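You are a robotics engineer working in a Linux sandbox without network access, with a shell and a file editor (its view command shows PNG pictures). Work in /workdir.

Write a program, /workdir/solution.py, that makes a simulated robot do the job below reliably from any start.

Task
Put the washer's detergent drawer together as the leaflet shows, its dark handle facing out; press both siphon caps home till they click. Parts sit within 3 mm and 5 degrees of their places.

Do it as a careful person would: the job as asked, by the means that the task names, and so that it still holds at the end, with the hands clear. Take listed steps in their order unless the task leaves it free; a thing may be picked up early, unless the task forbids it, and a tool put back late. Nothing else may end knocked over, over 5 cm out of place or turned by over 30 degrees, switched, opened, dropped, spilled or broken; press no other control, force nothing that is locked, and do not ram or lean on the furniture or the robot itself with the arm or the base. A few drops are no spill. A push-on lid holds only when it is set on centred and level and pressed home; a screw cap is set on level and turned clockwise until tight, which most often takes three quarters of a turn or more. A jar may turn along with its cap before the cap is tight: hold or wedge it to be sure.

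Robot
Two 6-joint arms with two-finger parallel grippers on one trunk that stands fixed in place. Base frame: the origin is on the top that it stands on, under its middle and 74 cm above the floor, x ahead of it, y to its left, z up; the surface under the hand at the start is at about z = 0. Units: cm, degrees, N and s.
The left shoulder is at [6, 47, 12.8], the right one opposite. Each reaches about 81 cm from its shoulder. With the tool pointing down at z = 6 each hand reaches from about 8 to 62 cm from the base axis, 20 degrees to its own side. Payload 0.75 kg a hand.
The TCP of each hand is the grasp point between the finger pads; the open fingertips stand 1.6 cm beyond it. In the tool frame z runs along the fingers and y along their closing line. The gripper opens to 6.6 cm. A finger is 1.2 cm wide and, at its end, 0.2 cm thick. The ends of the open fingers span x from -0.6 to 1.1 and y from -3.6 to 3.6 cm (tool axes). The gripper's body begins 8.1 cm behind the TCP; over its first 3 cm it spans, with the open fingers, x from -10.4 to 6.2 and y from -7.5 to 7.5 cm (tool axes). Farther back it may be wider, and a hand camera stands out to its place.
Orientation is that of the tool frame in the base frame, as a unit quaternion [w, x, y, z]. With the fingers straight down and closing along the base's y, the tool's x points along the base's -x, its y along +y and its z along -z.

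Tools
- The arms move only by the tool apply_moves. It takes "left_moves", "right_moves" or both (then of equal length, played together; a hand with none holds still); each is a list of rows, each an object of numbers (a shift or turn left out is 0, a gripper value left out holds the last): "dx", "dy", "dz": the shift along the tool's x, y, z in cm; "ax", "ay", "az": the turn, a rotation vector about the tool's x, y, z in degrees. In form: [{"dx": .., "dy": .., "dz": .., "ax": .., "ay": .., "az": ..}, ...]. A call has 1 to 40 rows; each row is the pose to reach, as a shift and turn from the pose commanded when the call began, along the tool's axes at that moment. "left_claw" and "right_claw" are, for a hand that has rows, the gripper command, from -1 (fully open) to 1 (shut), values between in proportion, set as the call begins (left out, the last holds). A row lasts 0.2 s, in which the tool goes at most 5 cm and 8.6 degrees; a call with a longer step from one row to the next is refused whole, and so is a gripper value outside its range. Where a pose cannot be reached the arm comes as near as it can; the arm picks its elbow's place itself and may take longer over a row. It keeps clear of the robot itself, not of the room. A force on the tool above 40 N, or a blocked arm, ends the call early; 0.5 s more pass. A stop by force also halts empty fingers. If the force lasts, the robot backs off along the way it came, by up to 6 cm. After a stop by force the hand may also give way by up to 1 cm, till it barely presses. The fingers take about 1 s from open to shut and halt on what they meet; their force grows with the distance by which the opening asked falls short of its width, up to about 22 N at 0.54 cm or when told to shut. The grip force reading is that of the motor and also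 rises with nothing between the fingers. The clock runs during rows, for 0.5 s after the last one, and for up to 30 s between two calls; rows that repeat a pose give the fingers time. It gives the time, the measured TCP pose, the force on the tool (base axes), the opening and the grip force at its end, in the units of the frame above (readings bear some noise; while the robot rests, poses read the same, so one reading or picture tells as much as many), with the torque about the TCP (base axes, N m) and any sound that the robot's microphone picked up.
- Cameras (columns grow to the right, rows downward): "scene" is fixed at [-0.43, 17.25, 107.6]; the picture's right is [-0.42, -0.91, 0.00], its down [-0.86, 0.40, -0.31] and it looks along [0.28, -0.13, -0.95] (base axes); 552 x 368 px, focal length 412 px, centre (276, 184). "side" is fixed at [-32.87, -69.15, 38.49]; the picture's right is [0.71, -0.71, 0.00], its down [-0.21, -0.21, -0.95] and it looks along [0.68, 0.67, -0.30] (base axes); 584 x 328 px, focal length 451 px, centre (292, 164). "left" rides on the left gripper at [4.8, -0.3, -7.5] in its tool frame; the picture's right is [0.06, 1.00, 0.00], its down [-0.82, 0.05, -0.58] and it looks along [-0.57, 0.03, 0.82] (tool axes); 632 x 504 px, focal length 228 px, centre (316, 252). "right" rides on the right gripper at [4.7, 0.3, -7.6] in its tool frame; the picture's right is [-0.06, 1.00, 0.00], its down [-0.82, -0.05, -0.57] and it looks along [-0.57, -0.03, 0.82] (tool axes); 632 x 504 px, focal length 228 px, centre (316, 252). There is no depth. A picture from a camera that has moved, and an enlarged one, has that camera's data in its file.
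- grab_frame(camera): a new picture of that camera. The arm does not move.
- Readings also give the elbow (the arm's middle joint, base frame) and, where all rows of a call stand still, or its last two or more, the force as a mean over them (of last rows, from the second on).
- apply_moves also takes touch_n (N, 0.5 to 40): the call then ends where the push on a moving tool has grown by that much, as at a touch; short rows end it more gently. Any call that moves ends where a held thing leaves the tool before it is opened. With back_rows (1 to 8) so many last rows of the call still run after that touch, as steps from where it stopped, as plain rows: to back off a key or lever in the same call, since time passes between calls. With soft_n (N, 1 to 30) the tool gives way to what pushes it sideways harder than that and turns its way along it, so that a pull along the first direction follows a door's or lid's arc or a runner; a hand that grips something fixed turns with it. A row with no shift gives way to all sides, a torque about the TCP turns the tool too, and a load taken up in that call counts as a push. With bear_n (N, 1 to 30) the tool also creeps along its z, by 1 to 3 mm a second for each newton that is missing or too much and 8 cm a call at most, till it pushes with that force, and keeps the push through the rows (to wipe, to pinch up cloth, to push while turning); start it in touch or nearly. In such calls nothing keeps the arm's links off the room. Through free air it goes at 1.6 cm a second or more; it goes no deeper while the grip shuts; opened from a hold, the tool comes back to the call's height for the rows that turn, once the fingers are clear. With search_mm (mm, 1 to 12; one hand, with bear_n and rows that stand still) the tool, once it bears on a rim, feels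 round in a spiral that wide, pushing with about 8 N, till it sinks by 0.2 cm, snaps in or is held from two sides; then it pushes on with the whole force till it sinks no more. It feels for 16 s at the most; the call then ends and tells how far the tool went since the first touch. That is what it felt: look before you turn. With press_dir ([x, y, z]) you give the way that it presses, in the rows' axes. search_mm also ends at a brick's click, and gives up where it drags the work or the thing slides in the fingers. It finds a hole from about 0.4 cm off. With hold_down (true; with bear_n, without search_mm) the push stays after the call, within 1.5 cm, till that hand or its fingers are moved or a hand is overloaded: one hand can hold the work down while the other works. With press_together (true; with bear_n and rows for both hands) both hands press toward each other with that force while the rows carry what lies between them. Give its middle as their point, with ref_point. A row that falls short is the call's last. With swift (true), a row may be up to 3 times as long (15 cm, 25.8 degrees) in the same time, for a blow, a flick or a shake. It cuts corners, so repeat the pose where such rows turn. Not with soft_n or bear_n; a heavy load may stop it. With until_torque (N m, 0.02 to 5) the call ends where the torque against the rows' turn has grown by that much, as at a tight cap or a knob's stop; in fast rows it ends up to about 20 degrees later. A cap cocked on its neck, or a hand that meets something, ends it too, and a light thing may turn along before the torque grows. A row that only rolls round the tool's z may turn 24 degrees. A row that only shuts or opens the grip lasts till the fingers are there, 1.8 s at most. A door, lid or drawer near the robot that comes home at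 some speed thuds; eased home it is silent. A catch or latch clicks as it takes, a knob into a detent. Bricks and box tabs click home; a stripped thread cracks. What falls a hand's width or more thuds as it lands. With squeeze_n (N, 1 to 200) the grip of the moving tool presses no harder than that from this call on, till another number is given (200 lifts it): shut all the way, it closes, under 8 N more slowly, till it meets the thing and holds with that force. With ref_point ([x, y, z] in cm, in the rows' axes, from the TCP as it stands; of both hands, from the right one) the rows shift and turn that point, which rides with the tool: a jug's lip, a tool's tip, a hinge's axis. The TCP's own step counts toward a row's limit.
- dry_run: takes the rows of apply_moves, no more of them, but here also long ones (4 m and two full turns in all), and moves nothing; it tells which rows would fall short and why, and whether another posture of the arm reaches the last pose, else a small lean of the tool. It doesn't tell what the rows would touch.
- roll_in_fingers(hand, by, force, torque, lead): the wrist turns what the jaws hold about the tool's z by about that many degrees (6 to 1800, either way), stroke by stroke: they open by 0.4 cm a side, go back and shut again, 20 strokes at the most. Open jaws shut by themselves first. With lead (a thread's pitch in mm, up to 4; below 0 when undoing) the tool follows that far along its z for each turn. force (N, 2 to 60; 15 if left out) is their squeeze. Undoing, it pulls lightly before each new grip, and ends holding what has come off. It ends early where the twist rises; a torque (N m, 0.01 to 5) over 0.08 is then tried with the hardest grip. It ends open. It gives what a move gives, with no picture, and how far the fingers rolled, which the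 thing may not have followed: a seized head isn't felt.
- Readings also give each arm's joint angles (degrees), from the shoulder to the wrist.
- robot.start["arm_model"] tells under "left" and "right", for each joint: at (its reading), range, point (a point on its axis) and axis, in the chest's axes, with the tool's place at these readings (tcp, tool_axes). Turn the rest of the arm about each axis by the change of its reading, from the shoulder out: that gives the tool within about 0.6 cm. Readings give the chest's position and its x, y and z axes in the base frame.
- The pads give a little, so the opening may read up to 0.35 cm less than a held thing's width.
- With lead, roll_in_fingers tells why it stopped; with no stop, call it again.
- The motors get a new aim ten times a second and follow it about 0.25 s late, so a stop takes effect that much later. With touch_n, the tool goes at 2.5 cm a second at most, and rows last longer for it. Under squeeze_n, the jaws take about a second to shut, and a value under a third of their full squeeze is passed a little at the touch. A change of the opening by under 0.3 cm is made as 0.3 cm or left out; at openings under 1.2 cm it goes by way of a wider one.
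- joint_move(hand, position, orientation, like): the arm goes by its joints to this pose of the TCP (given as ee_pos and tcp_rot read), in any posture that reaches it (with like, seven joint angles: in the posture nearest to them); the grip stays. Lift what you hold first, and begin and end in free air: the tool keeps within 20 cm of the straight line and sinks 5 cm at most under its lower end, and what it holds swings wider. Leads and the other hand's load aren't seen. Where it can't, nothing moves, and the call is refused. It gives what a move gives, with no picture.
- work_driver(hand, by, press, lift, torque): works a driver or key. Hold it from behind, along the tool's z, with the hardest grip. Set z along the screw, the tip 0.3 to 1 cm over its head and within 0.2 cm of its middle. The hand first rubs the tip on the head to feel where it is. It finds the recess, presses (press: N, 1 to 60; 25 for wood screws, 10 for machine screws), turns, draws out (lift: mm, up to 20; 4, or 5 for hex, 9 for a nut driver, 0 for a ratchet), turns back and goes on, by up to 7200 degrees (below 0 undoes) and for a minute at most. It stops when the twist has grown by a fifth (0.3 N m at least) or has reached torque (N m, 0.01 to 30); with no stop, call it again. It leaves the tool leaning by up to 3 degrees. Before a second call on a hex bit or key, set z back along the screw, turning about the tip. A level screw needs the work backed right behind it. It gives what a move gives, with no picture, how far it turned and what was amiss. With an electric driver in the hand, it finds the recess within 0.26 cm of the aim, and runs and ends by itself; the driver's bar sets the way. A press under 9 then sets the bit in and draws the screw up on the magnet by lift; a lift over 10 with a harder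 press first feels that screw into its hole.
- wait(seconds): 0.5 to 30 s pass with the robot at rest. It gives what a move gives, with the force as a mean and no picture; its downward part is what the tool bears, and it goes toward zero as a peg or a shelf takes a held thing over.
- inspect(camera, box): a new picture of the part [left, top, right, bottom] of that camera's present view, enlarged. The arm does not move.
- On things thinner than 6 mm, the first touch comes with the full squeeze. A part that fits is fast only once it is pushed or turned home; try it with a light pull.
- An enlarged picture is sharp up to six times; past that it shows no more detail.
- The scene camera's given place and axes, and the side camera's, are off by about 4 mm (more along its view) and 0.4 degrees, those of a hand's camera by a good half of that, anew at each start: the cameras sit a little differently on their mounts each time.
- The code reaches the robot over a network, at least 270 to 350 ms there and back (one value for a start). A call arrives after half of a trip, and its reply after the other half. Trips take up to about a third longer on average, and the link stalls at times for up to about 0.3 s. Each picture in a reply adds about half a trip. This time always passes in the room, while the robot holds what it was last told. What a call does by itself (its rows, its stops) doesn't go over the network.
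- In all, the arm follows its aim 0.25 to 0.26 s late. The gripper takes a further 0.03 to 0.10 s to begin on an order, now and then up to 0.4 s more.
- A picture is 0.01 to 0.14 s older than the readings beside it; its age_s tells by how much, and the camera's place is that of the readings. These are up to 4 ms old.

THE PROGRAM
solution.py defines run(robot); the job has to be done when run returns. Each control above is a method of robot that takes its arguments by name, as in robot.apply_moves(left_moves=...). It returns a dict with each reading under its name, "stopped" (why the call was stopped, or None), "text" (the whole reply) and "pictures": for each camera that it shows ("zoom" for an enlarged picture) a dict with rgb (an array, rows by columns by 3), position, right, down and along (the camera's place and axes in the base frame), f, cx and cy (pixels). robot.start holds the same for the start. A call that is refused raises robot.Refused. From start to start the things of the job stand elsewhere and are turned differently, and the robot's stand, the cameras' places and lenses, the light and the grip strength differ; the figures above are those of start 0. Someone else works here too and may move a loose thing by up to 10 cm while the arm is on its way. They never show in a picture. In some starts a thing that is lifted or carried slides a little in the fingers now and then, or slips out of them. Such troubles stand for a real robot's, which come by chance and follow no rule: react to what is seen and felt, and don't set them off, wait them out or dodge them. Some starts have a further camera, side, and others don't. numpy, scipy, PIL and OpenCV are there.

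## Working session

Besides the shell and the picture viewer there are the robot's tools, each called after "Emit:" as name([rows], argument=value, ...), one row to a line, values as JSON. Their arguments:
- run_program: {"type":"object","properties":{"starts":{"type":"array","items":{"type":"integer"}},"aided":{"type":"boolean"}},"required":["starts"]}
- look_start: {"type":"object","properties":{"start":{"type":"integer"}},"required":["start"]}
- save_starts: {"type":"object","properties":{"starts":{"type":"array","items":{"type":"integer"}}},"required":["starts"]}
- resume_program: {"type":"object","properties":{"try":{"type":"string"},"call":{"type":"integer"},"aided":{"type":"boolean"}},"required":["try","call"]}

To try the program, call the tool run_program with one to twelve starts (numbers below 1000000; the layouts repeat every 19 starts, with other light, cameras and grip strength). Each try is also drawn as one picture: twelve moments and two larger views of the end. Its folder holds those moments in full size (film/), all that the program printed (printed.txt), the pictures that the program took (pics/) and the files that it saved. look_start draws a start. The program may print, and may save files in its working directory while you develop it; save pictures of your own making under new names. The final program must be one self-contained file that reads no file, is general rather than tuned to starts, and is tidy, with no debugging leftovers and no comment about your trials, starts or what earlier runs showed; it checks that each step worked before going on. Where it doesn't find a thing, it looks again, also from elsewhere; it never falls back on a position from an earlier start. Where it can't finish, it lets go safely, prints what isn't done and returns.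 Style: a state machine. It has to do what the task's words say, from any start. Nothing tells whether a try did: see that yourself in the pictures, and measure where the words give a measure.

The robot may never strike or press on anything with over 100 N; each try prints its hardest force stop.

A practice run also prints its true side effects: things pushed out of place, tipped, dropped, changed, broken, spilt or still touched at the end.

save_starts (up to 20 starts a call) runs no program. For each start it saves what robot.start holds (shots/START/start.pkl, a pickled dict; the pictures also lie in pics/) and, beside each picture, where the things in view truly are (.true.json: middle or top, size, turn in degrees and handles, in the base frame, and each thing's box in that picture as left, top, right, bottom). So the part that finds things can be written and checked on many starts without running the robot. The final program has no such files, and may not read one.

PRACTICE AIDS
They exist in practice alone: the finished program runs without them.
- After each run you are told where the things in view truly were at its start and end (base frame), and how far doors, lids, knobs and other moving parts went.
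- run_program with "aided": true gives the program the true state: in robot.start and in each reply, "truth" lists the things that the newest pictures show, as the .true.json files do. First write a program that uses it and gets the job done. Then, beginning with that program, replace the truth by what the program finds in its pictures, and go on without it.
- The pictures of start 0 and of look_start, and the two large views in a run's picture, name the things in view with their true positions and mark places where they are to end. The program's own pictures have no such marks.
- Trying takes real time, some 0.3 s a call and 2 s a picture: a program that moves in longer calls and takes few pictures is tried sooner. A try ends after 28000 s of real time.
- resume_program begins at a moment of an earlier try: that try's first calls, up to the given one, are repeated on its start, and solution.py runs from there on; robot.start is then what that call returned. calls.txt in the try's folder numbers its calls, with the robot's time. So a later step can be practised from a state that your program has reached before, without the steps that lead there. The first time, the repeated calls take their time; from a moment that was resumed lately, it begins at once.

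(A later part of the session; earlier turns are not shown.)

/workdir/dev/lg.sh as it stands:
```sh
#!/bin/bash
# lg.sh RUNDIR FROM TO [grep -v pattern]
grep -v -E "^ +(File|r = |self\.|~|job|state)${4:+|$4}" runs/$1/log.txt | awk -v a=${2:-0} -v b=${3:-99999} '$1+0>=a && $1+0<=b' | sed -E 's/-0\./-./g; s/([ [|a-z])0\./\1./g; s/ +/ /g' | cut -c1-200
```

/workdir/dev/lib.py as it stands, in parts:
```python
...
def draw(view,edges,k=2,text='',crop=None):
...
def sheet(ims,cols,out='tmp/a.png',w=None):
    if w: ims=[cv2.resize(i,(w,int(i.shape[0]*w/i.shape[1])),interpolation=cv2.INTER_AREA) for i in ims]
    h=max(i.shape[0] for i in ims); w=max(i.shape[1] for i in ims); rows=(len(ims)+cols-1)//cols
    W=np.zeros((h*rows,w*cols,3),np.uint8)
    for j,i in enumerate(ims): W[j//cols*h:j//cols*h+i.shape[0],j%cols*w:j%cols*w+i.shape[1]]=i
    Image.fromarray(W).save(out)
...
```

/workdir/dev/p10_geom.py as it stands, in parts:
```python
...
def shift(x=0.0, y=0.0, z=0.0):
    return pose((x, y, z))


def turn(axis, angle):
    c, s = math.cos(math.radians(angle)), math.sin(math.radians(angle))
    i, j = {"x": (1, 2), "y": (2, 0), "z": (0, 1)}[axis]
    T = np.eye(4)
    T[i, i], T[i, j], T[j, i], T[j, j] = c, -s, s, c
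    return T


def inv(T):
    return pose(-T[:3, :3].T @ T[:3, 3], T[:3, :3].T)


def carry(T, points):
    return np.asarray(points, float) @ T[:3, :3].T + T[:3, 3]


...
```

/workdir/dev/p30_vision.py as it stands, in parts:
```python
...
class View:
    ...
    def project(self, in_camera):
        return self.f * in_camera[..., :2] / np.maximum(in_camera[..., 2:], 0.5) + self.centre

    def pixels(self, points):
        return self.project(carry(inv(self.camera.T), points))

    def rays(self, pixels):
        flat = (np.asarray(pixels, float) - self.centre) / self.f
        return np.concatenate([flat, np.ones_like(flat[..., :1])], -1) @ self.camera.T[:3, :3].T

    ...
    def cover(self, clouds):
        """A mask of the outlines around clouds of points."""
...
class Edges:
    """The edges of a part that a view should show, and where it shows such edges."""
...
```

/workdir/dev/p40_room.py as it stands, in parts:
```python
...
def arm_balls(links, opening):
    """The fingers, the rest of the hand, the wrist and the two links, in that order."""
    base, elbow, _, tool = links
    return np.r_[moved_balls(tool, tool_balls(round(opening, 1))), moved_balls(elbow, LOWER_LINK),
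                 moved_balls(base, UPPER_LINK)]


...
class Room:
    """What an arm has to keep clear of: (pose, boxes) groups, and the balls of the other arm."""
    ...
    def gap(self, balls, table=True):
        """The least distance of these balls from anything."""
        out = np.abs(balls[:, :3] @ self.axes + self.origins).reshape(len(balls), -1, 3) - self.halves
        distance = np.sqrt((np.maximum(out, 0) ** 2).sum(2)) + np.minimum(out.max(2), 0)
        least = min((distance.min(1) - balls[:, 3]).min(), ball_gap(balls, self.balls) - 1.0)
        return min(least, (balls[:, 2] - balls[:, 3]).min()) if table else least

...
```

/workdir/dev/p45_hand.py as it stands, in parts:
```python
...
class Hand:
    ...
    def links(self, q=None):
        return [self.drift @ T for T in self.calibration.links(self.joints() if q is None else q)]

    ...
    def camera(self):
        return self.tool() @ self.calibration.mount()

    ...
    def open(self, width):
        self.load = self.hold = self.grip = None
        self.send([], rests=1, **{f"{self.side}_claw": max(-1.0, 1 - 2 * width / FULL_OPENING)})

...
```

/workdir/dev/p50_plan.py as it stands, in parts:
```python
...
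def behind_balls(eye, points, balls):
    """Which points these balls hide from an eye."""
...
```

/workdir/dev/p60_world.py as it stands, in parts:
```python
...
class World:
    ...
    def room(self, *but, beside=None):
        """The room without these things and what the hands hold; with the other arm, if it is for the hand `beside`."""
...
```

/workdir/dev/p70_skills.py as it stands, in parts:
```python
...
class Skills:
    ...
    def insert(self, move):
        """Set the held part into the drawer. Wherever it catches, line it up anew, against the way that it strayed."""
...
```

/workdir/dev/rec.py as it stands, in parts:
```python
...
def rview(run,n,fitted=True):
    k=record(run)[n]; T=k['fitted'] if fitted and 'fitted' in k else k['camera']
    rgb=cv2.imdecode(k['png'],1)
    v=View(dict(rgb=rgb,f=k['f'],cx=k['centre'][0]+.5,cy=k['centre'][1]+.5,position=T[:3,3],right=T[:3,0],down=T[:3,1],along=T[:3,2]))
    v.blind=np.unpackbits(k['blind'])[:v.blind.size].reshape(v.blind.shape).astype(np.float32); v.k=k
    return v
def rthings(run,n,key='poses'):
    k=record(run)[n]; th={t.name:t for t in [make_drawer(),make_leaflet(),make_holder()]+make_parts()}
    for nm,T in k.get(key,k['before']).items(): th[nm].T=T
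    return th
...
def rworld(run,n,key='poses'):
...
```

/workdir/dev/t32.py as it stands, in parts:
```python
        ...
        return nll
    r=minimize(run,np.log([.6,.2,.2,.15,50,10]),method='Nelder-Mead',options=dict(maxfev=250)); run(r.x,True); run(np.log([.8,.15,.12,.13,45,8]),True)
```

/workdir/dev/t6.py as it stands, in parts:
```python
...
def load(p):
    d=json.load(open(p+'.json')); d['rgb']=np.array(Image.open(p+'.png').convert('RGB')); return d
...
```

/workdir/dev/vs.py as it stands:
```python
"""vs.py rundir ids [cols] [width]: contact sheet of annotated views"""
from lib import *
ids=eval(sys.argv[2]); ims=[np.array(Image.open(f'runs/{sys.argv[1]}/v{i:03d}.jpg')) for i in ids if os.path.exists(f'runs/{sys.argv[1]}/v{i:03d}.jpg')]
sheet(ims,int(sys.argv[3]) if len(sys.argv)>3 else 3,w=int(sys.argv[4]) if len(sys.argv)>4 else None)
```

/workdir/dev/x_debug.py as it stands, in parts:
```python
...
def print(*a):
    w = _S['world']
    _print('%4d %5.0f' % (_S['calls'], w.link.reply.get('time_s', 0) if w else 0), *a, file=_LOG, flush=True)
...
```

View /workdir/tmp/a.png

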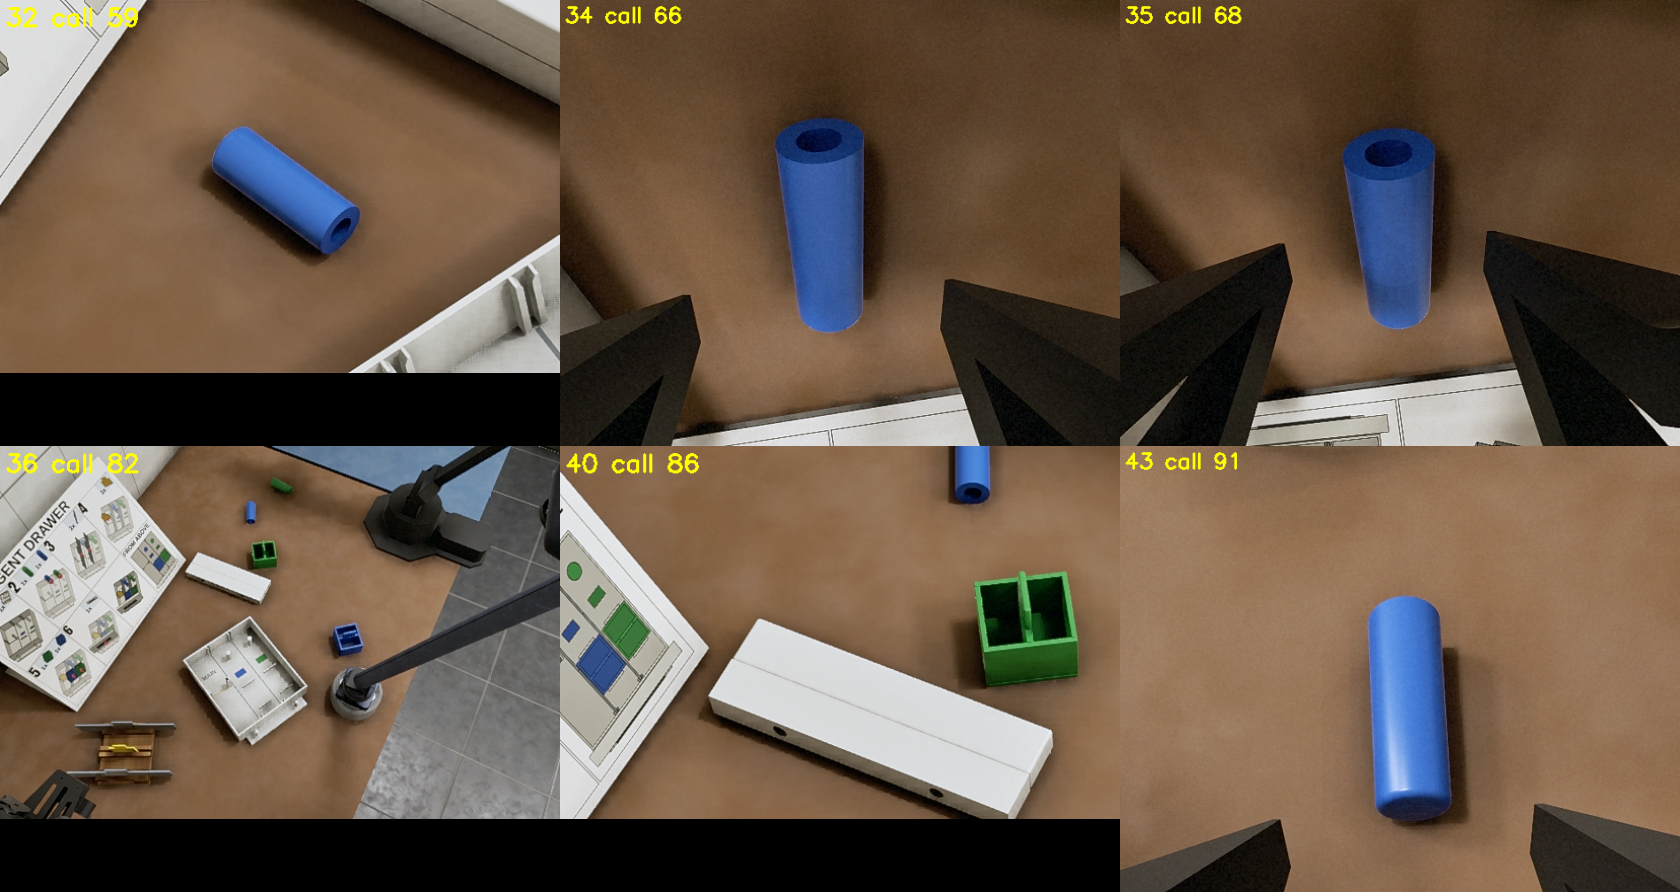

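```bash
cd /workdir; cat > dev/t44.py <<'E'
from rec import *
run,n,name,a,b=sys.argv[1],int(sys.argv[2]),sys.argv[3],int(sys.argv[4]),int(sys.argv[5])
w=rworld(run,n); th=next(t for t in w.things if t.name==name); room=Room([(th.T,th.shape.boxes)])
A=pickle.load(open(f'runs/{run}/arm.pkl','rb')); last={}
for call,side,cmd,q,rows in A:
    h=next(h for h in w.hands if h.side==side)
    if a<=call<=b:
        out=[]
        for t in np.linspace(0,1,21):
            B=arm_balls(h.calibration.links(last[side]*(1-t)+q*t),4.7); g=[room.gap(x[None],False) for x in B]; out.append((min(g),t,int(np.argmin(g))))
        print(call,side,rows,h.calibration.links(q)[3][:3,3].round(1),q.round(),'end gap %.1f ball %d; straight min %.1f t %.2f ball %d'%(out[-1][0],out[-1][2],*min(out)))
    last[side]=q
E
python dev/t44.py 026_start103 35 fascia 60 81; python dev/t44.py 026_start101 36 drawer 64 84; ls runs/026_start103/film
```

```text
60 left 24 [30.  11.3 17.9] [ 64.  -6. 115. -22.  37.  42.] end gap 19.1 ball 1; straight min 19.1 t 1.00 ball 1
62 left 24 [26.  46.8 26.9] [  2. -30. 110.   1.  99.   2.] end gap 54.0 ball 28; straight min 19.1 t 0.00 ball 1
63 right 1 [ 25.8 -47.2  27.4] [ -1. -30. 109.  -1. 101.  -6.] end gap 40.8 ball 14; straight min 40.6 t 0.00 ball 14
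64 right 25 [ 43.2 -15.7  18.4] [ 44.  23.  68. -15.  86.  50.] end gap 11.3 ball 15; straight min 11.3 t 1.00 ball 15
65 right 12 [37.   1.1  8.1] [ 63.  45.  52. -20.  80.  72.] end gap 5.8 ball 7; straight min 4.1 t 0.75 ball 1
67 right 5 [37.9  0.9  4.8] [ 62.  47.  54. -21.  76.  72.] end gap 4.3 ball 8; straight min 4.3 t 1.00 ball 8
69 right 3 [38.1  1.2  3.2] [ 61.  49.  54. -20.  74.  71.] end gap 4.0 ball 33; straight min 4.0 t 1.00 ball 33
70 right 7 [38.7  1.   2.6] [ 61.  49.  55. -21.  72.  72.] end gap 3.3 ball 33; straight min 3.3 t 1.00 ball 33
71 right 2 [38.8  0.8  2.4] [ 61.  49.  55. -21.  72.  72.] end gap 3.1 ball 33; straight min 3.1 t 1.00 ball 33
72 right 8 [38.8  1.   6.3] [ 61.  48.  50. -20.  79.  70.] end gap 4.9 ball 9; straight min 3.1 t 0.00 ball 33
73 right 25 [ 43.5 -22.8   8.3] [ 40.  23.  89. -21.  73.  91.] end gap 8.7 ball 25; straight min -0.4 t 0.30 ball 1
74 right 12 [ 41.6 -30.8   5.6] [ 34.  16. 106. -24.  63. 101.] end gap 14.1 ball 37; straight min 8.7 t 0.00 ball 25
75 right 3 [ 41.6 -30.9   3.6] [ 33.  18. 108. -25.  60. 103.] end gap 13.3 ball 37; straight min 13.3 t 1.00 ball 37
76 right 7 [ 41.7 -30.8   3. ] [ 33.  18. 108. -25.  59. 104.] end gap 13.1 ball 37; straight min 13.1 t 1.00 ball 37
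77 right 7 [ 41.8 -30.9   2.3] [ 33.  19. 109. -26.  57. 105.] end gap 12.9 ball 37; straight min 12.9 t 1.00 ball 37
78 right 1 [ 41.9 -30.8   2.1] [ 33.  19. 109. -26.  57. 105.] end gap 12.8 ball 37; straight min 12.8 t 1.00 ball 37
79 right 5 [ 41.8 -30.1   4. ] [ 34.  18. 107. -25.  59. 104.] end gap 12.9 ball 37; straight min 12.8 t 0.30 ball 37
80 right 7 [ 41.3 -28.7   7.8] [ 36.  14. 103. -23.  66. 103.] end gap 13.3 ball 38; straight min 12.9 t 0.00 ball 37
81 right 23 [ 25.9 -47.   26.8] [ -1. -29. 110.  -1. 100.  -6.] end gap 40.4 ball 14; straight min 13.3 t 0.00 ball 38
64 right 4 [ 31.7 -16.6  10.2] [  24.   24.   98.   53.   89. -143.] end gap 9.9 ball 1; straight min 9.9 t 1.00 ball 1
66 right 1 [ 31.8 -16.5  10.1] [  24.   25.   98.   53.   89. -143.] end gap 9.8 ball 1; straight min 9.8 t 1.00 ball 1
67 right 21 [21.2 -9.6  7.6] [ 56.   7. 114.  26.  49. -68.] end gap 2.9 ball 0; straight min 2.9 t 1.00 ball 0
69 right 4 [21.3 -9.   4.5] [ 57.  11. 115.  27.  44. -70.] end gap 1.7 ball 4; straight min 1.7 t 1.00 ball 4
71 right 3 [21.  -8.4  2.7] [ 58.  14. 115.  28.  41. -70.] end gap 0.8 ball 6; straight min 0.8 t 1.00 ball 6
72 right 7 [21.  -8.2  2.2] [ 58.  15. 115.  29.  40. -72.] end gap 0.6 ball 8; straight min 0.6 t 1.00 ball 8
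73 right 2 [20.9 -8.2  2.1] [ 58.  15. 115.  28.  39. -71.] end gap 0.6 ball 8; straight min 0.6 t 1.00 ball 8
74 right 15 [21.  -8.3 10. ] [ 58.   7. 109.  23.  53. -64.] end gap 4.0 ball 0; straight min 0.5 t 0.10 ball 6
75 right 25 [ 21.8 -19.    9.7] [ 58.   0. 115.   2.  68.  51.] end gap 11.2 ball 20; straight min 4.0 t 0.00 ball 0
76 right 24 [ 23.2 -26.8   5.5] [ 58.   0. 127. -13.  66. 136.] end gap 14.2 ball 38; straight min 11.2 t 0.00 ball 20
77 right 4 [ 23.2 -26.9   3.3] [ 57.   3. 129. -13.  62. 137.] end gap 13.4 ball 38; straight min 13.4 t 1.00 ball 38
78 right 7 [ 23.1 -26.7   2.7] [ 57.   4. 129. -13.  61. 138.] end gap 13.2 ball 38; straight min 13.2 t 1.00 ball 38
79 right 8 [ 23.2 -26.8   1.9] [ 58.   5. 130. -14.  59. 139.] end gap 13.1 ball 38; straight min 13.1 t 1.00 ball 38
80 right 1 [ 23.4 -26.7   1.9] [ 58.   5. 130. -15.  58. 139.] end gap 13.0 ball 38; straight min 13.0 t 1.00 ball 38
81 right 5 [ 23.1 -26.1   3.6] [ 59.   3. 128. -14.  62. 139.] end gap 12.9 ball 38; straight min 12.9 t 0.80 ball 38
82 right 7 [ 22.5 -24.8   7.3] [ 61.   0. 124. -12.  70. 138.] end gap 13.5 ball 38; straight min 12.9 t 0.10 ball 38
83 right 25 [ 26.  -46.9  27. ] [ -3. -30. 111.   4.  99.  -5.] end gap 44.2 ball 15; straight min 13.5 t 0.00 ball 38
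84 right 1 [ 26.  -46.9  27. ] [ -4. -31. 111.   4.  99.  -5.] end gap 44.3 ball 15; straight min 44.2 t 0.00 ball 15
00_0s.png
01_88s.png
02_190s.png
03_357s.png
04_617s.png
05_795s.png
06_928s.png
07_1205s.png
08_1520s.png
09_1738s.png
10_1947s.png
11_2135s.png
```

```bash
cd /workdir; python dev/vs.py 026_start101 "42,43,46,47,82,85" 3 600; bash dev/lg.sh 026_start101 105 136 'learn|set_command|reply' | cut -c1-130 | head -30
```

```text
 105 255 observe [-.27 .01 6.06|.0 1.1 .2] grip [.06 .02 -.13|.0 -1.2 .0] dr [ 31.9 4.2 -87.2] q.68 42:r dr.52 bl.63 | 43:l dr.96 
 106 260 at [-.09 -.21 4.75|.3 -.5 -.0] [2. 1. 2.]
 107 262 at [.06 -.11 4.17|-.4 .1 .2] [ . -. 2.]
 109 262 observe [.13 -.09 4.10|.3 -1.3 .3] grip [.07 .04 -.19|-.0 .1 -.0] dr [ 31.9 4.2 -87.2] q.75 44:r dr.62 bl.61 | 45:l dr.95
 110 265 at [.00 -.24 3.49|-.4 -.9 -.2] [ 8. 8. -.]
 111 267 at [-.03 -.18 3.35|-.3 -.2 .2] [2. 3. 2.]
 112 269 at [-.00 -.22 3.45|-.3 -.6 -.0] [-2. -1. -3.]
 113 271 at [-.06 -.05 3.56|-.4 .0 -.2] [. 1. 1.]
 114 274 at [-.38 .01 3.24|-.5 1.2 -.5] [ 3. 2. 11.]
 115 276 at [-.40 .02 3.24|-.4 1.3 -.4] [ 4. 1. 11.]
 117 276 observe [-.31 .05 3.30|.3 .1 -.5] grip [.03 .04 -.15|-.1 1.4 -.1] dr [ 31.9 4.2 -87.2] q.74 46:r dr.60 bl.63 | 47:l dr.92
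 118 279 at [.36 .14 4.72|-.1 -.5 -.6] [-2. -. -3.]
 119 281 at [.31 -.07 4.21|-.2 -.3 -.3] [-. -1. 1.]
 121 281 observe [.29 -.07 4.20|-.2 -.4 -.4] grip [.03 .03 -.16|-.1 1.3 -.1] dr [ 32. 4.2 -87.2] q.76 48:r dr.62 bl.63 | 49:l dr.9
 122 284 at [.30 .21 4.44|-.0 -.1 -.2] [-5. -4. -1.]
 123 286 at [.19 .05 3.95|-.2 .0 -.2] [2. 1. 2.]
 124 288 at [.34 .19 4.33|-.1 -.2 -.2] [-1. -. -4.]
 125 290 at [.22 -.05 3.51|-.2 -.0 .0] [2. 2. 2.]
 126 292 at [.47 .15 4.15|-.2 -.3 -.1] [-1. -1. -4.]
 127 294 at [.07 .01 3.85|-.0 .3 -.2] [2. 2. 2.]
 128 296 at [.21 .24 4.68|.2 -.3 -.2] [-2. -1. -3.]
 129 298 at [.18 -.14 3.70|-.1 -.2 -.1] [-1. -1. 1.]
 130 300 at [.31 .15 4.09|-.1 -.5 -.5] [-1. 1. -3.]
 131 302 at [.18 -.02 3.63|.0 -.2 -.2] [3. 2. 2.]
 132 304 at [.02 .03 3.32|.2 .4 -.0] [2. . 5.]
 133 306 at [-.26 .02 3.28|.1 1.3 -.3] [ 4. 3. 12.]
 134 308 at [-.32 .04 3.29|.1 1.5 -.4] [ 4. 2. 12.]
 136 308 observe [-.19 .08 3.32|.8 .1 -.3] grip [-.00 .03 -.13|-.1 2.8 -.1] dr [ 31.8 4.2 -87.3] q.74 50:r dr.59 bl.62 | 51:l dr.9
```

View /workdir/tmp/a.png

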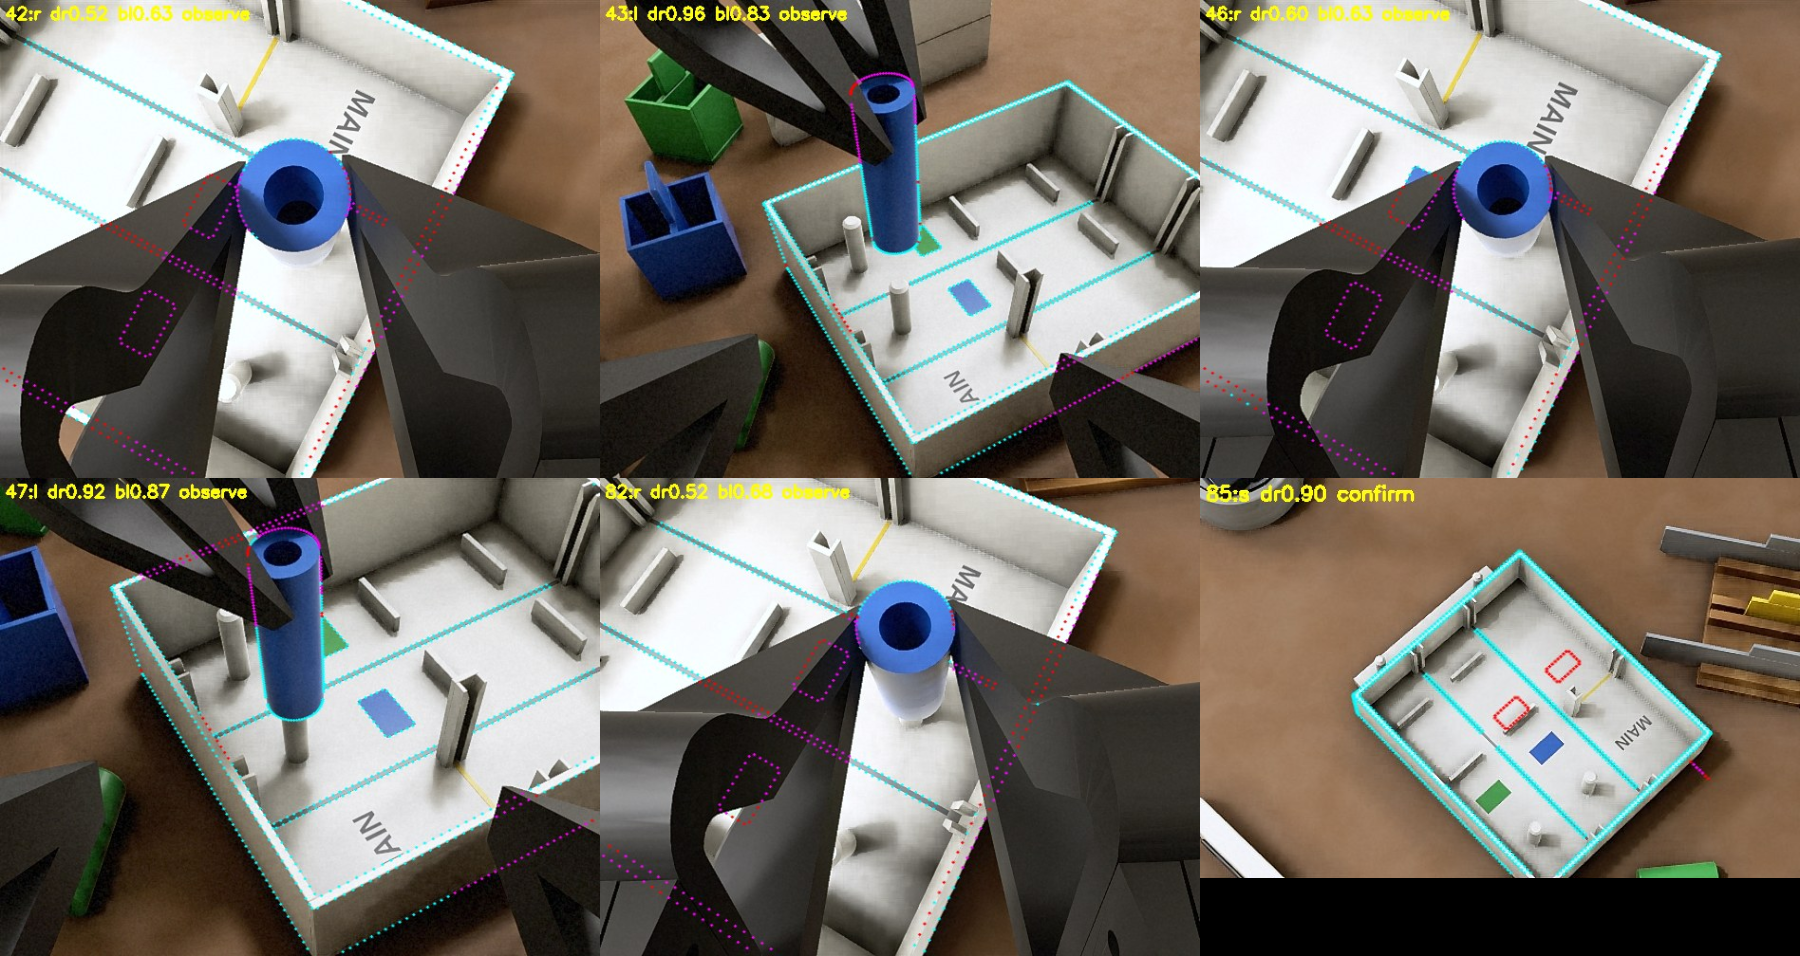

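```bash
cd /workdir; for s in 95 96 98 102 105; do echo "== $s"; grep -E -B2 -A6 "!! look the .* cap is not" runs/026_start$s/log.txt | grep -E "look|confirm .* cap|TAKE" | sed -E 's/ +/ /g; s/drift.*\]//' | cut -c1-90; done
```

```text
== 95
 82 184 confirm blue cap True [40. 26.3 46.4] 38:s bl0.96
 82 184 TAKE seat blue cap left cost 2.7 lean 43>49
 85 193 !! look the blue cap is not where it was 39:l bl0.02
 90 200 confirm blue cap False [40. 26.3 46.4] 42:s bl0.02
 92 200 confirm blue cap True [47.8 29.4 -7.6] 44:s bl0.96
 95 213 look blue cap [47.8 30. -7.1]  45:l bl0.79
 116 257 confirm blue cap True [43.7 30.5 81.5] 50:s bl0.97
 116 257 TAKE seat blue cap left cost 2.7 lean 50>42
 119 266 !! look the blue cap is not where it was 51:l bl0.12
 125 276 confirm blue cap True [43.7 30.5 81.5] 54:s bl0.97
 125 276 TAKE seat blue cap left cost 2.8 lean 43>49
 128 284 look blue cap [44.3 30.9 81.5]  55:l bl0.86
== 96
 140 318 confirm green cap True [ 29.7 -20.8 -66.5] 55:s gr0.79
 140 318 TAKE seat green cap right cost 2.6 lean 43>46
 143 326 !! look the green cap is not where it was 56:r gr0.02
 148 334 confirm green cap False [ 29.7 -20.8 -66.5] 59:s gr0.02
 150 334 confirm green cap True [ 30.3 -13.8 129.5] 61:s gr0.86
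 152 343 look green cap [ 29.8 -13.8 129.5]  62:r gr0.80
== 98
 82 193 confirm blue cap True [ 28.9 -37.7 -53.2] 38:s bl0.96
 82 193 TAKE seat blue cap right cost 2.6 lean 43>47
 85 202 !! look the blue cap is not where it was 39:r bl0.03
 90 209 confirm blue cap False [ 28.9 -37.7 -53.2] 42:s bl0.02
 92 209 confirm blue cap True [ 24.1 -31.7 127.2] 44:s bl0.93
 94 218 look blue cap [ 24.3 -31.7 127.4]  45:r bl0.84
== 102
 62 145 confirm blue cap True [ 34.9 -19.8 77. ] 32:s bl0.75
 64 153 !! look the blue cap is not where it was 33:r bl0.07
 69 161 confirm blue cap True [ 34.9 -19.8 77. ] 36:s bl0.76
 71 169 !! look the blue cap is not where it was 37:r bl0.08
 77 179 confirm blue cap True [ 34.9 -19.8 77. ] 40:s bl0.75
 79 187 look blue cap [ 34. -18.8 77.4]  41:r bl0.65
 136 304 confirm green cap True [ 42.1 -26.7 98.2] 57:s gr0.94
 139 313 !! look the green cap is not where it was 58:r gr0.08
 145 322 confirm green cap True [ 42.1 -26.7 98.2] 61:s gr0.95
 147 329 !! look the green cap is not where it was 62:r gr0.08
 152 337 confirm green cap True [ 42.1 -26.7 98.2] 65:s gr0.95
 154 345 look green cap [ 41.2 -26.5 98.3]  66:r gr0.80
== 105
 60 140 confirm blue cap True [41.1 5.4 97.2] 32:s bl0.97
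 63 149 !! look the blue cap is not where it was 33:l bl0.08
 69 158 confirm blue cap True [41.1 5.4 97.1] 36:s bl0.97
 71 165 look blue cap [42.1 5.5 97.6]  37:l bl0.82
```

```bash
cd /workdir; python - <<'E'
import sys; sys.path.insert(0,'dev')
from rec import *
ims=[]
for r,n in ((101,34),(102,33),(102,37),(102,41),(102,58),(102,62),(105,33),(95,51)):
    run=f'026_start{r}'; v=rview(run,n,False); th=rthings(run,n,'before'); t=th['green cap' if n in (58,62) else 'blue cap']
    ims.append(draw(v,[Edges(v,t)],1,f'{r}:{n}'))
sheet(ims,4,w=440)
E
```

```text
(no output)
```

View /workdir/tmp/a.png

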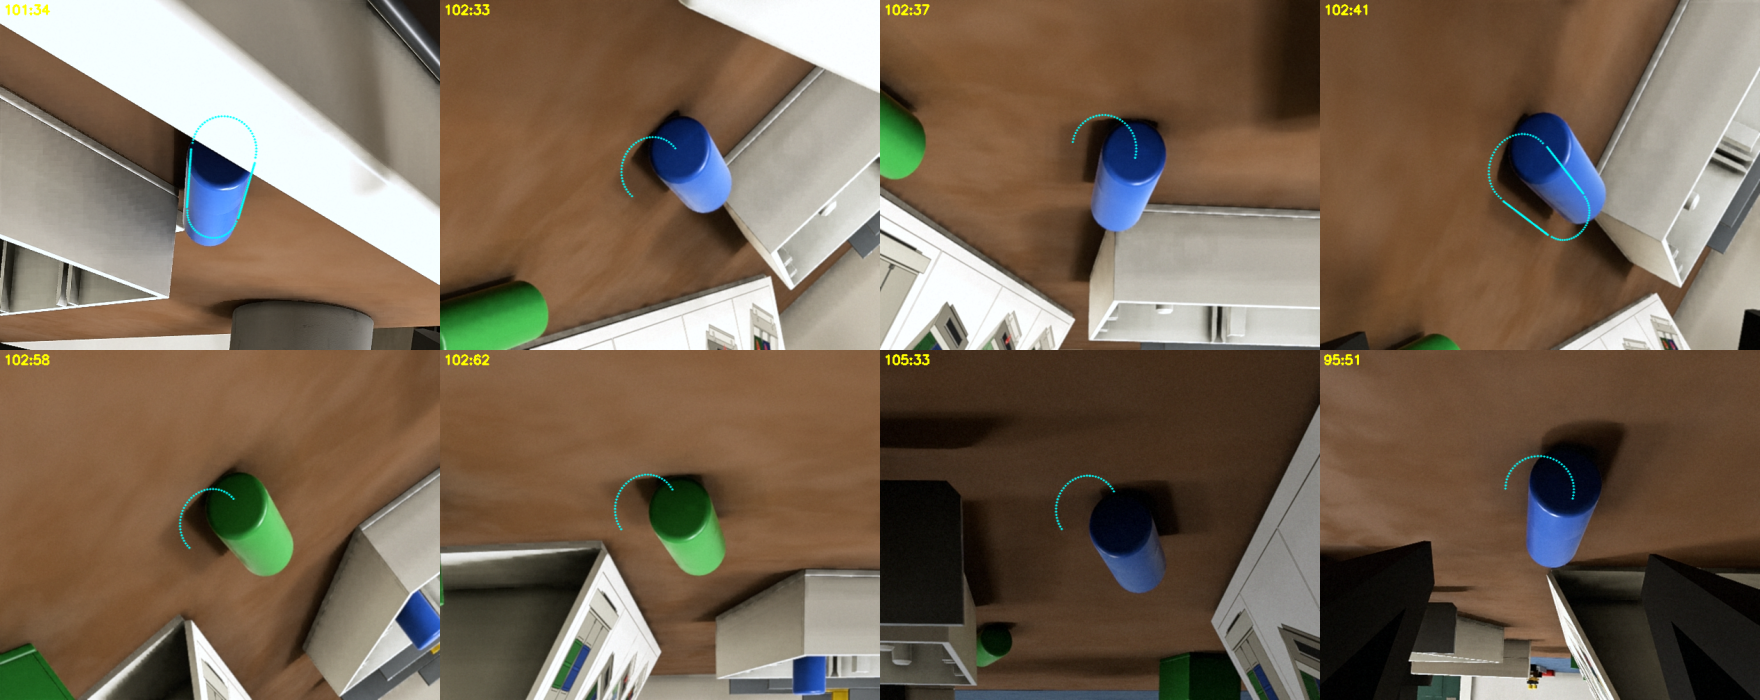

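```bash
cd /workdir; bash dev/lg.sh 026_start99 455 570 'learn| at |set_command|observe|confirm|get_clear|!!' | sed -E 's/drift//' | cut -c1-110; python dev/vs.py 026_start91 "2,3,4,72,76,65" 3 560; head -12 runs/026_start91/log.txt | cut -c1-100
```

```text
 456 970 release True [-.02 .04 -.01|-.2 .3 .1] q.69 160:r dr.75 bl.45 | 161:l dr.94 bl.82
 464 994 look fascia [ 25. -20.5 7.8]  [-.04 -.09 -.05|.1 .6 .2] 165:r fa.61
 464 994 examine fascia [ 25. -20.5 7.8] 
 464 994 TAKE seat fascia right cost 1.8 lean 1>0
 468 1004 look fascia [ 25.3 -20.6 11.6]  [.04 .01 .00|-.0 .0 .0] 166:r fa.84
 470 1006 look fascia [ 25.3 -20.5 11.8]  [.04 .01 -.01|-.0 .0 .0] 167:r fa.82
 473 1012 Setback: the fingers have not closed on the fascia.
 479 1021 TAKE seat fascia right cost 2.2 lean 1>0
 483 1032 look fascia [ 25.4 -20.3 11.8]  [.03 -.01 -.05|.0 -.0 .0] 171:r fa.84
 485 1035 look fascia [ 25.3 -20.3 11.9]  [.04 -.00 -.08|.0 -.0 .0] 172:r fa.82
 488 1041 Setback: the fingers have not closed on the fascia.
 495 1053 TAKE park fascia right cost 3.3 lean 24>24
 499 1063 look fascia [ 25.4 -20. 11.9]  [.04 -.02 .14|.0 -.0 .0] 176:r fa.78
 501 1066 look fascia [ 25.4 -20. 12. ]  [.02 -.02 .09|.0 -.0 .0] 177:r fa.76
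 504 1073 take opening 1.74 slip [-.02 .00 .05|.0 -.1 .0] 
 510 1092 touch_down 
 518 1106 TAKE seat fascia left cost .2 lean 0>1
 522 1118 look fascia [38.6 2.2 80.8]  [-.02 -.01 -.09|-.0 -.0 .0] 181:l fa.84
 524 1120 look fascia [38.6 2.2 80.8]  [-.02 -.01 -.10|.0 -.0 .0] 182:l fa.82
 529 1130 Setback: the fingers have not closed on the fascia.
 536 1142 TAKE seat fascia left cost .6 lean 0>0
 540 1155 look fascia [38.3 2.1 80.9]  [-.01 .00 -.02|-.0 -.0 -.0] 186:l fa.84
 542 1157 look fascia [38.3 2.2 80.9]  [-.00 .01 -.08|-.0 -.0 -.0] 187:l fa.82
 545 1164 Setback: the fingers have not closed on the fascia.
 552 1176 TAKE park fascia left cost 3.2 lean 24>24
 556 1187 look fascia [38.3 2.2 80.7]  [-.05 -.01 -.10|.0 -.0 .0] 191:l fa.78
 558 1190 look fascia [38.3 2.1 80.8]  [-.04 -.01 -.10|.0 -.0 .0] 192:l fa.76
 561 1196 take opening 1.71 slip [.10 .00 -.01|.0 .3 -.0] 
 568 1218 touch_down 
   1     1   set_command left [ 0.02  0.36  0.17 -0.07 -0.02 -0.  ] None 
   5    15   set_command right [ 0.03  0.01  0.07  0.   -0.08  0.03] None 
   8    20   confirm drawer False None 2:s 
   9    20   confirm drawer False None 3:s 
  11    20   confirm drawer False None 5:s 
  12    20   confirm drawer False None 6:s 
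  13    20   confirm drawer False None 7:s 
  16    20   confirm drawer False None 10:s 
  17    20   confirm drawer False None 11:s 
  18    20   confirm drawer False None 12:s 
  21    20   confirm drawer False None 15:s 
  22    20   confirm drawer False None 16:s 
```

View /workdir/tmp/a.png

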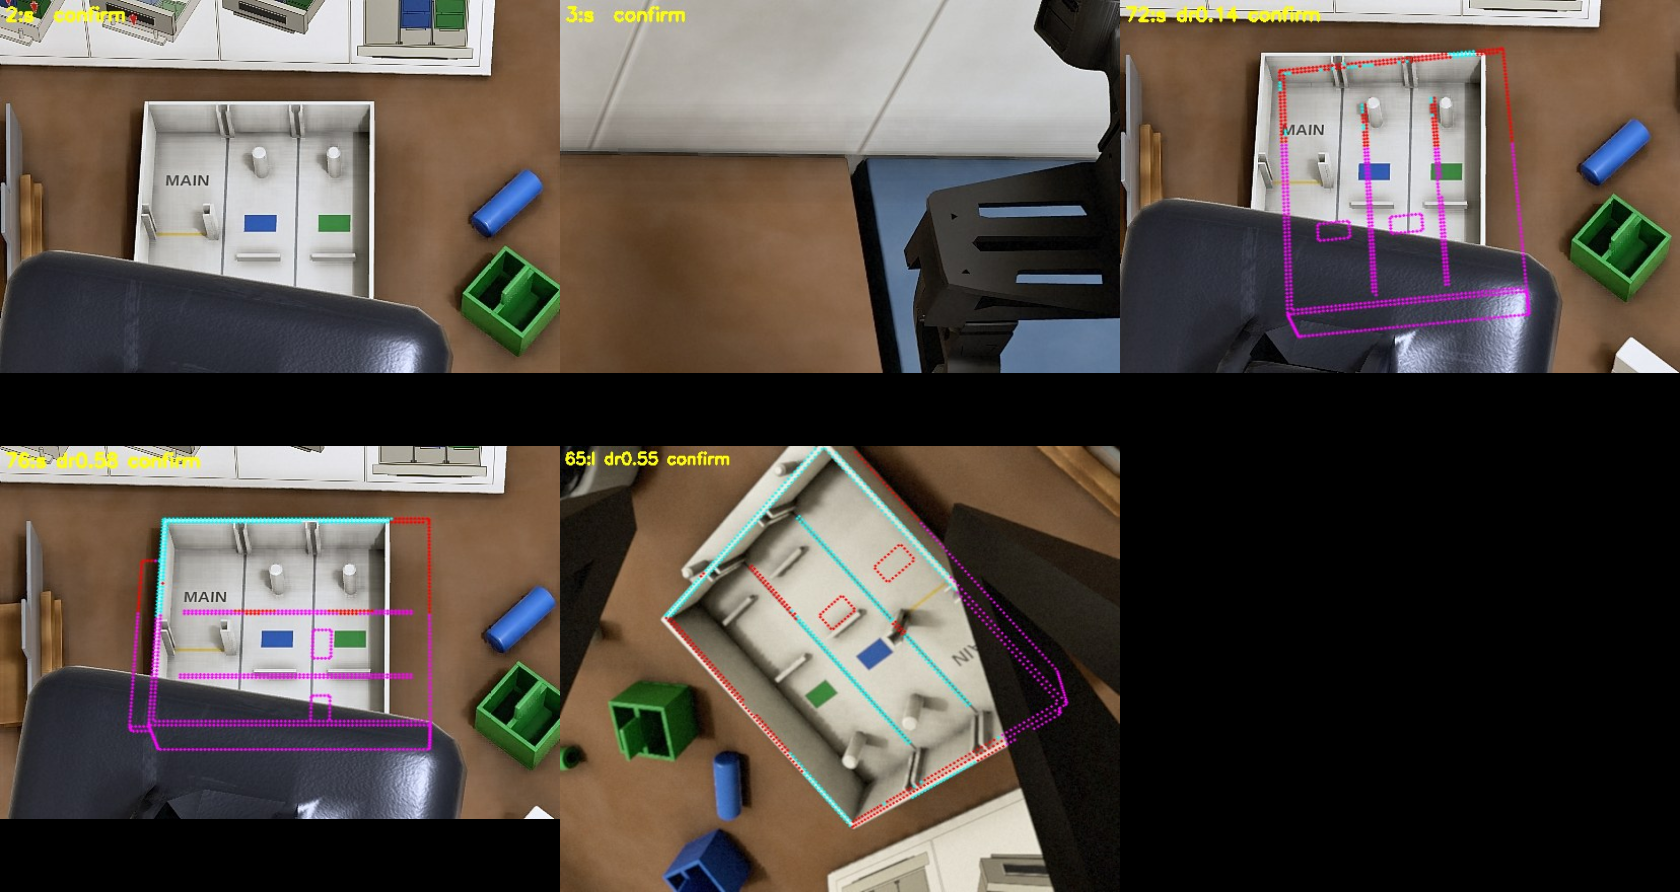

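```bash
cd /workdir; cat > dev/t45.py <<'E'
from rec import *
g=np.stack(np.meshgrid(np.arange(-22,-4,0.25),np.arange(-8,8.1,0.25),np.arange(60,78,0.25),indexing='ij'),-1); P=g.reshape(-1,3)
good=np.zeros(len(P)); seen=np.zeros(len(P))
for d in sorted(glob.glob('runs/02[456]_*')):
    v=rview(d[5:],1,False); c=carry(inv(v.camera.T),P); u=v.project(c); ok=(c[:,2]>3)&(u>0).all(1)&(u<v.size-1).all(1)
    if ok.mean()<0.1: continue
    r,gg,b=np.moveaxis(np.log(v.soft+8),-1,0)
    m=((b-r>0.03)&(b-r<0.55)&(v.soft.max(2)<150)|(v.soft.max(2)<30)).astype(np.uint8); m=cv2.morphologyEx(m,cv2.MORPH_CLOSE,np.ones((15,15),np.uint8))
    ui=u[ok].round().astype(int); good[ok]+=m[ui[:,1],ui[:,0]]; seen[ok]+=1
F=(good/np.maximum(seen,1)).reshape(g.shape[:3]); print(seen.max(),F.max())
a=(255*F.max(1).T[::-1]**4).astype(np.uint8); b=(255*F.max(0).T[::-1]**4).astype(np.uint8); c=(255*F.max(2).T[::-1]**4).astype(np.uint8)
ims=[cv2.cvtColor(cv2.resize(x,None,fx=5,fy=5,interpolation=0),8) for x in (a,b,c)]
for im in ims:
    im[::40]=(255,0,0); im[:,::40]=(255,0,0)
sheet(ims,3)
Q=P[F.reshape(-1)>0.85]; print(Q.min(0),Q.max(0))
E
python dev/t45.py
```

```text
21.0 1.0
[-17.25  -4.5   60.  ] [-9.25  5.   77.75]
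```

View /workdir/tmp/a.png

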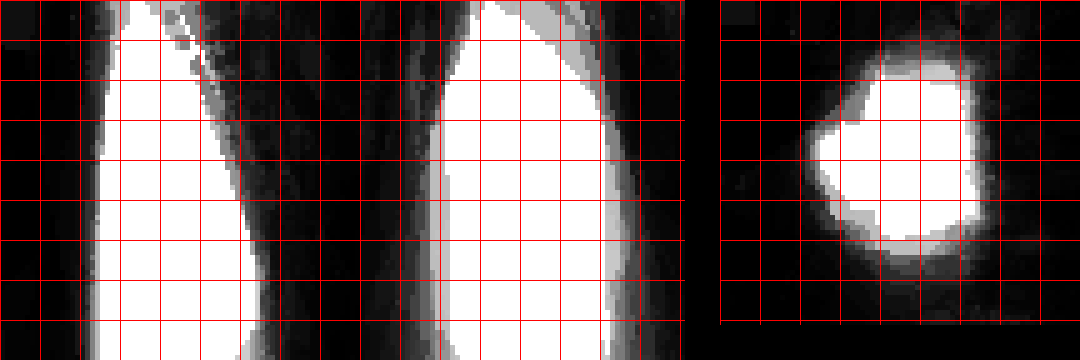

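```bash
cd /workdir; cat > dev/t45.py <<'E'
from rec import *
from scipy.optimize import minimize
V=[]
mast=lambda r:np.array([[2.0 - 0.29 * z, 0, z, r] for z in range(6, 68, 2)])
for d in sorted(glob.glob('runs/02[456]_*')):
    v=rview(d[5:],1,False); u=v.pixels(np.array([-12,0,68.]))
    if not ((u>-20).all() and (u<v.size+20).all()) or v.camera.T[2,3]<80: continue
    r,gg,b=np.moveaxis(np.log(v.soft+8),-1,0)
    m=((b-r>0.03)&(b-r<0.55)&(v.soft.max(2)<150)|(v.soft.max(2)<30)).astype(np.uint8); v.m=cv2.morphologyEx(m,cv2.MORPH_CLOSE,np.ones((15,15),np.uint8)).astype(np.float32); v.s=d[14:]
    h,w=v.blind.shape; grid=np.stack(np.meshgrid(np.arange(w),np.arange(h)),-1).reshape(-1,2); eye=v.camera.T[:3,3]
    v.mast=behind_balls(eye,eye+200*v.rays(grid),mast(1.5)).reshape(h,w); V.append(v)
def corners(p): return carry(shift(p[0],0,p[1])@turn('y',10*p[5]),np.array(list(itertools.product((-1,1),repeat=3)))*p[2:5])
def cost(p): return -sum(((2*v.m-1)*v.cover([corners(p)])*~v.mast).sum()/max(v.m.sum(),5000) for v in V)
best=min((minimize(cost,x0,method='Nelder-Mead',options=dict(initial_simplex=np.r_[[x0],x0+np.eye(6)],maxfev=500)) for x0 in np.array([[-12.5,68,2,4.7,2,0],[-12.5,68,2,4.7,1.5,4],[-12,66,2,4.7,1.5,-3]],float)),key=lambda r:r.fun)
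print(len(V),best.x,best.fun); ims=[]
for v in V[:12] if len(V)<13 else [v for v in V if v.s in '57 59 64 67 77 78 90 91 94 68 100 104'.split()]:
    im=np.ascontiguousarray((255*(v.rgb.clip(0,255)/255)**.7).astype(np.uint8)); m=np.maximum(v.cover([corners(best.x)]),v.mast).astype(np.uint8)
    cv2.drawContours(im,cv2.findContours(m,cv2.RETR_LIST,cv2.CHAIN_APPROX_NONE)[0],-1,(255,255,0),1); cv2.putText(im,v.s,(5,25),0,0.8,(0,255,255),2); ims.append(im)
sheet(ims,4,w=400)
E
python dev/t45.py
```

```text
16 [-12.65  66.41   2.32   4.55   5.02  -1.49] -1.4464516639709473
```

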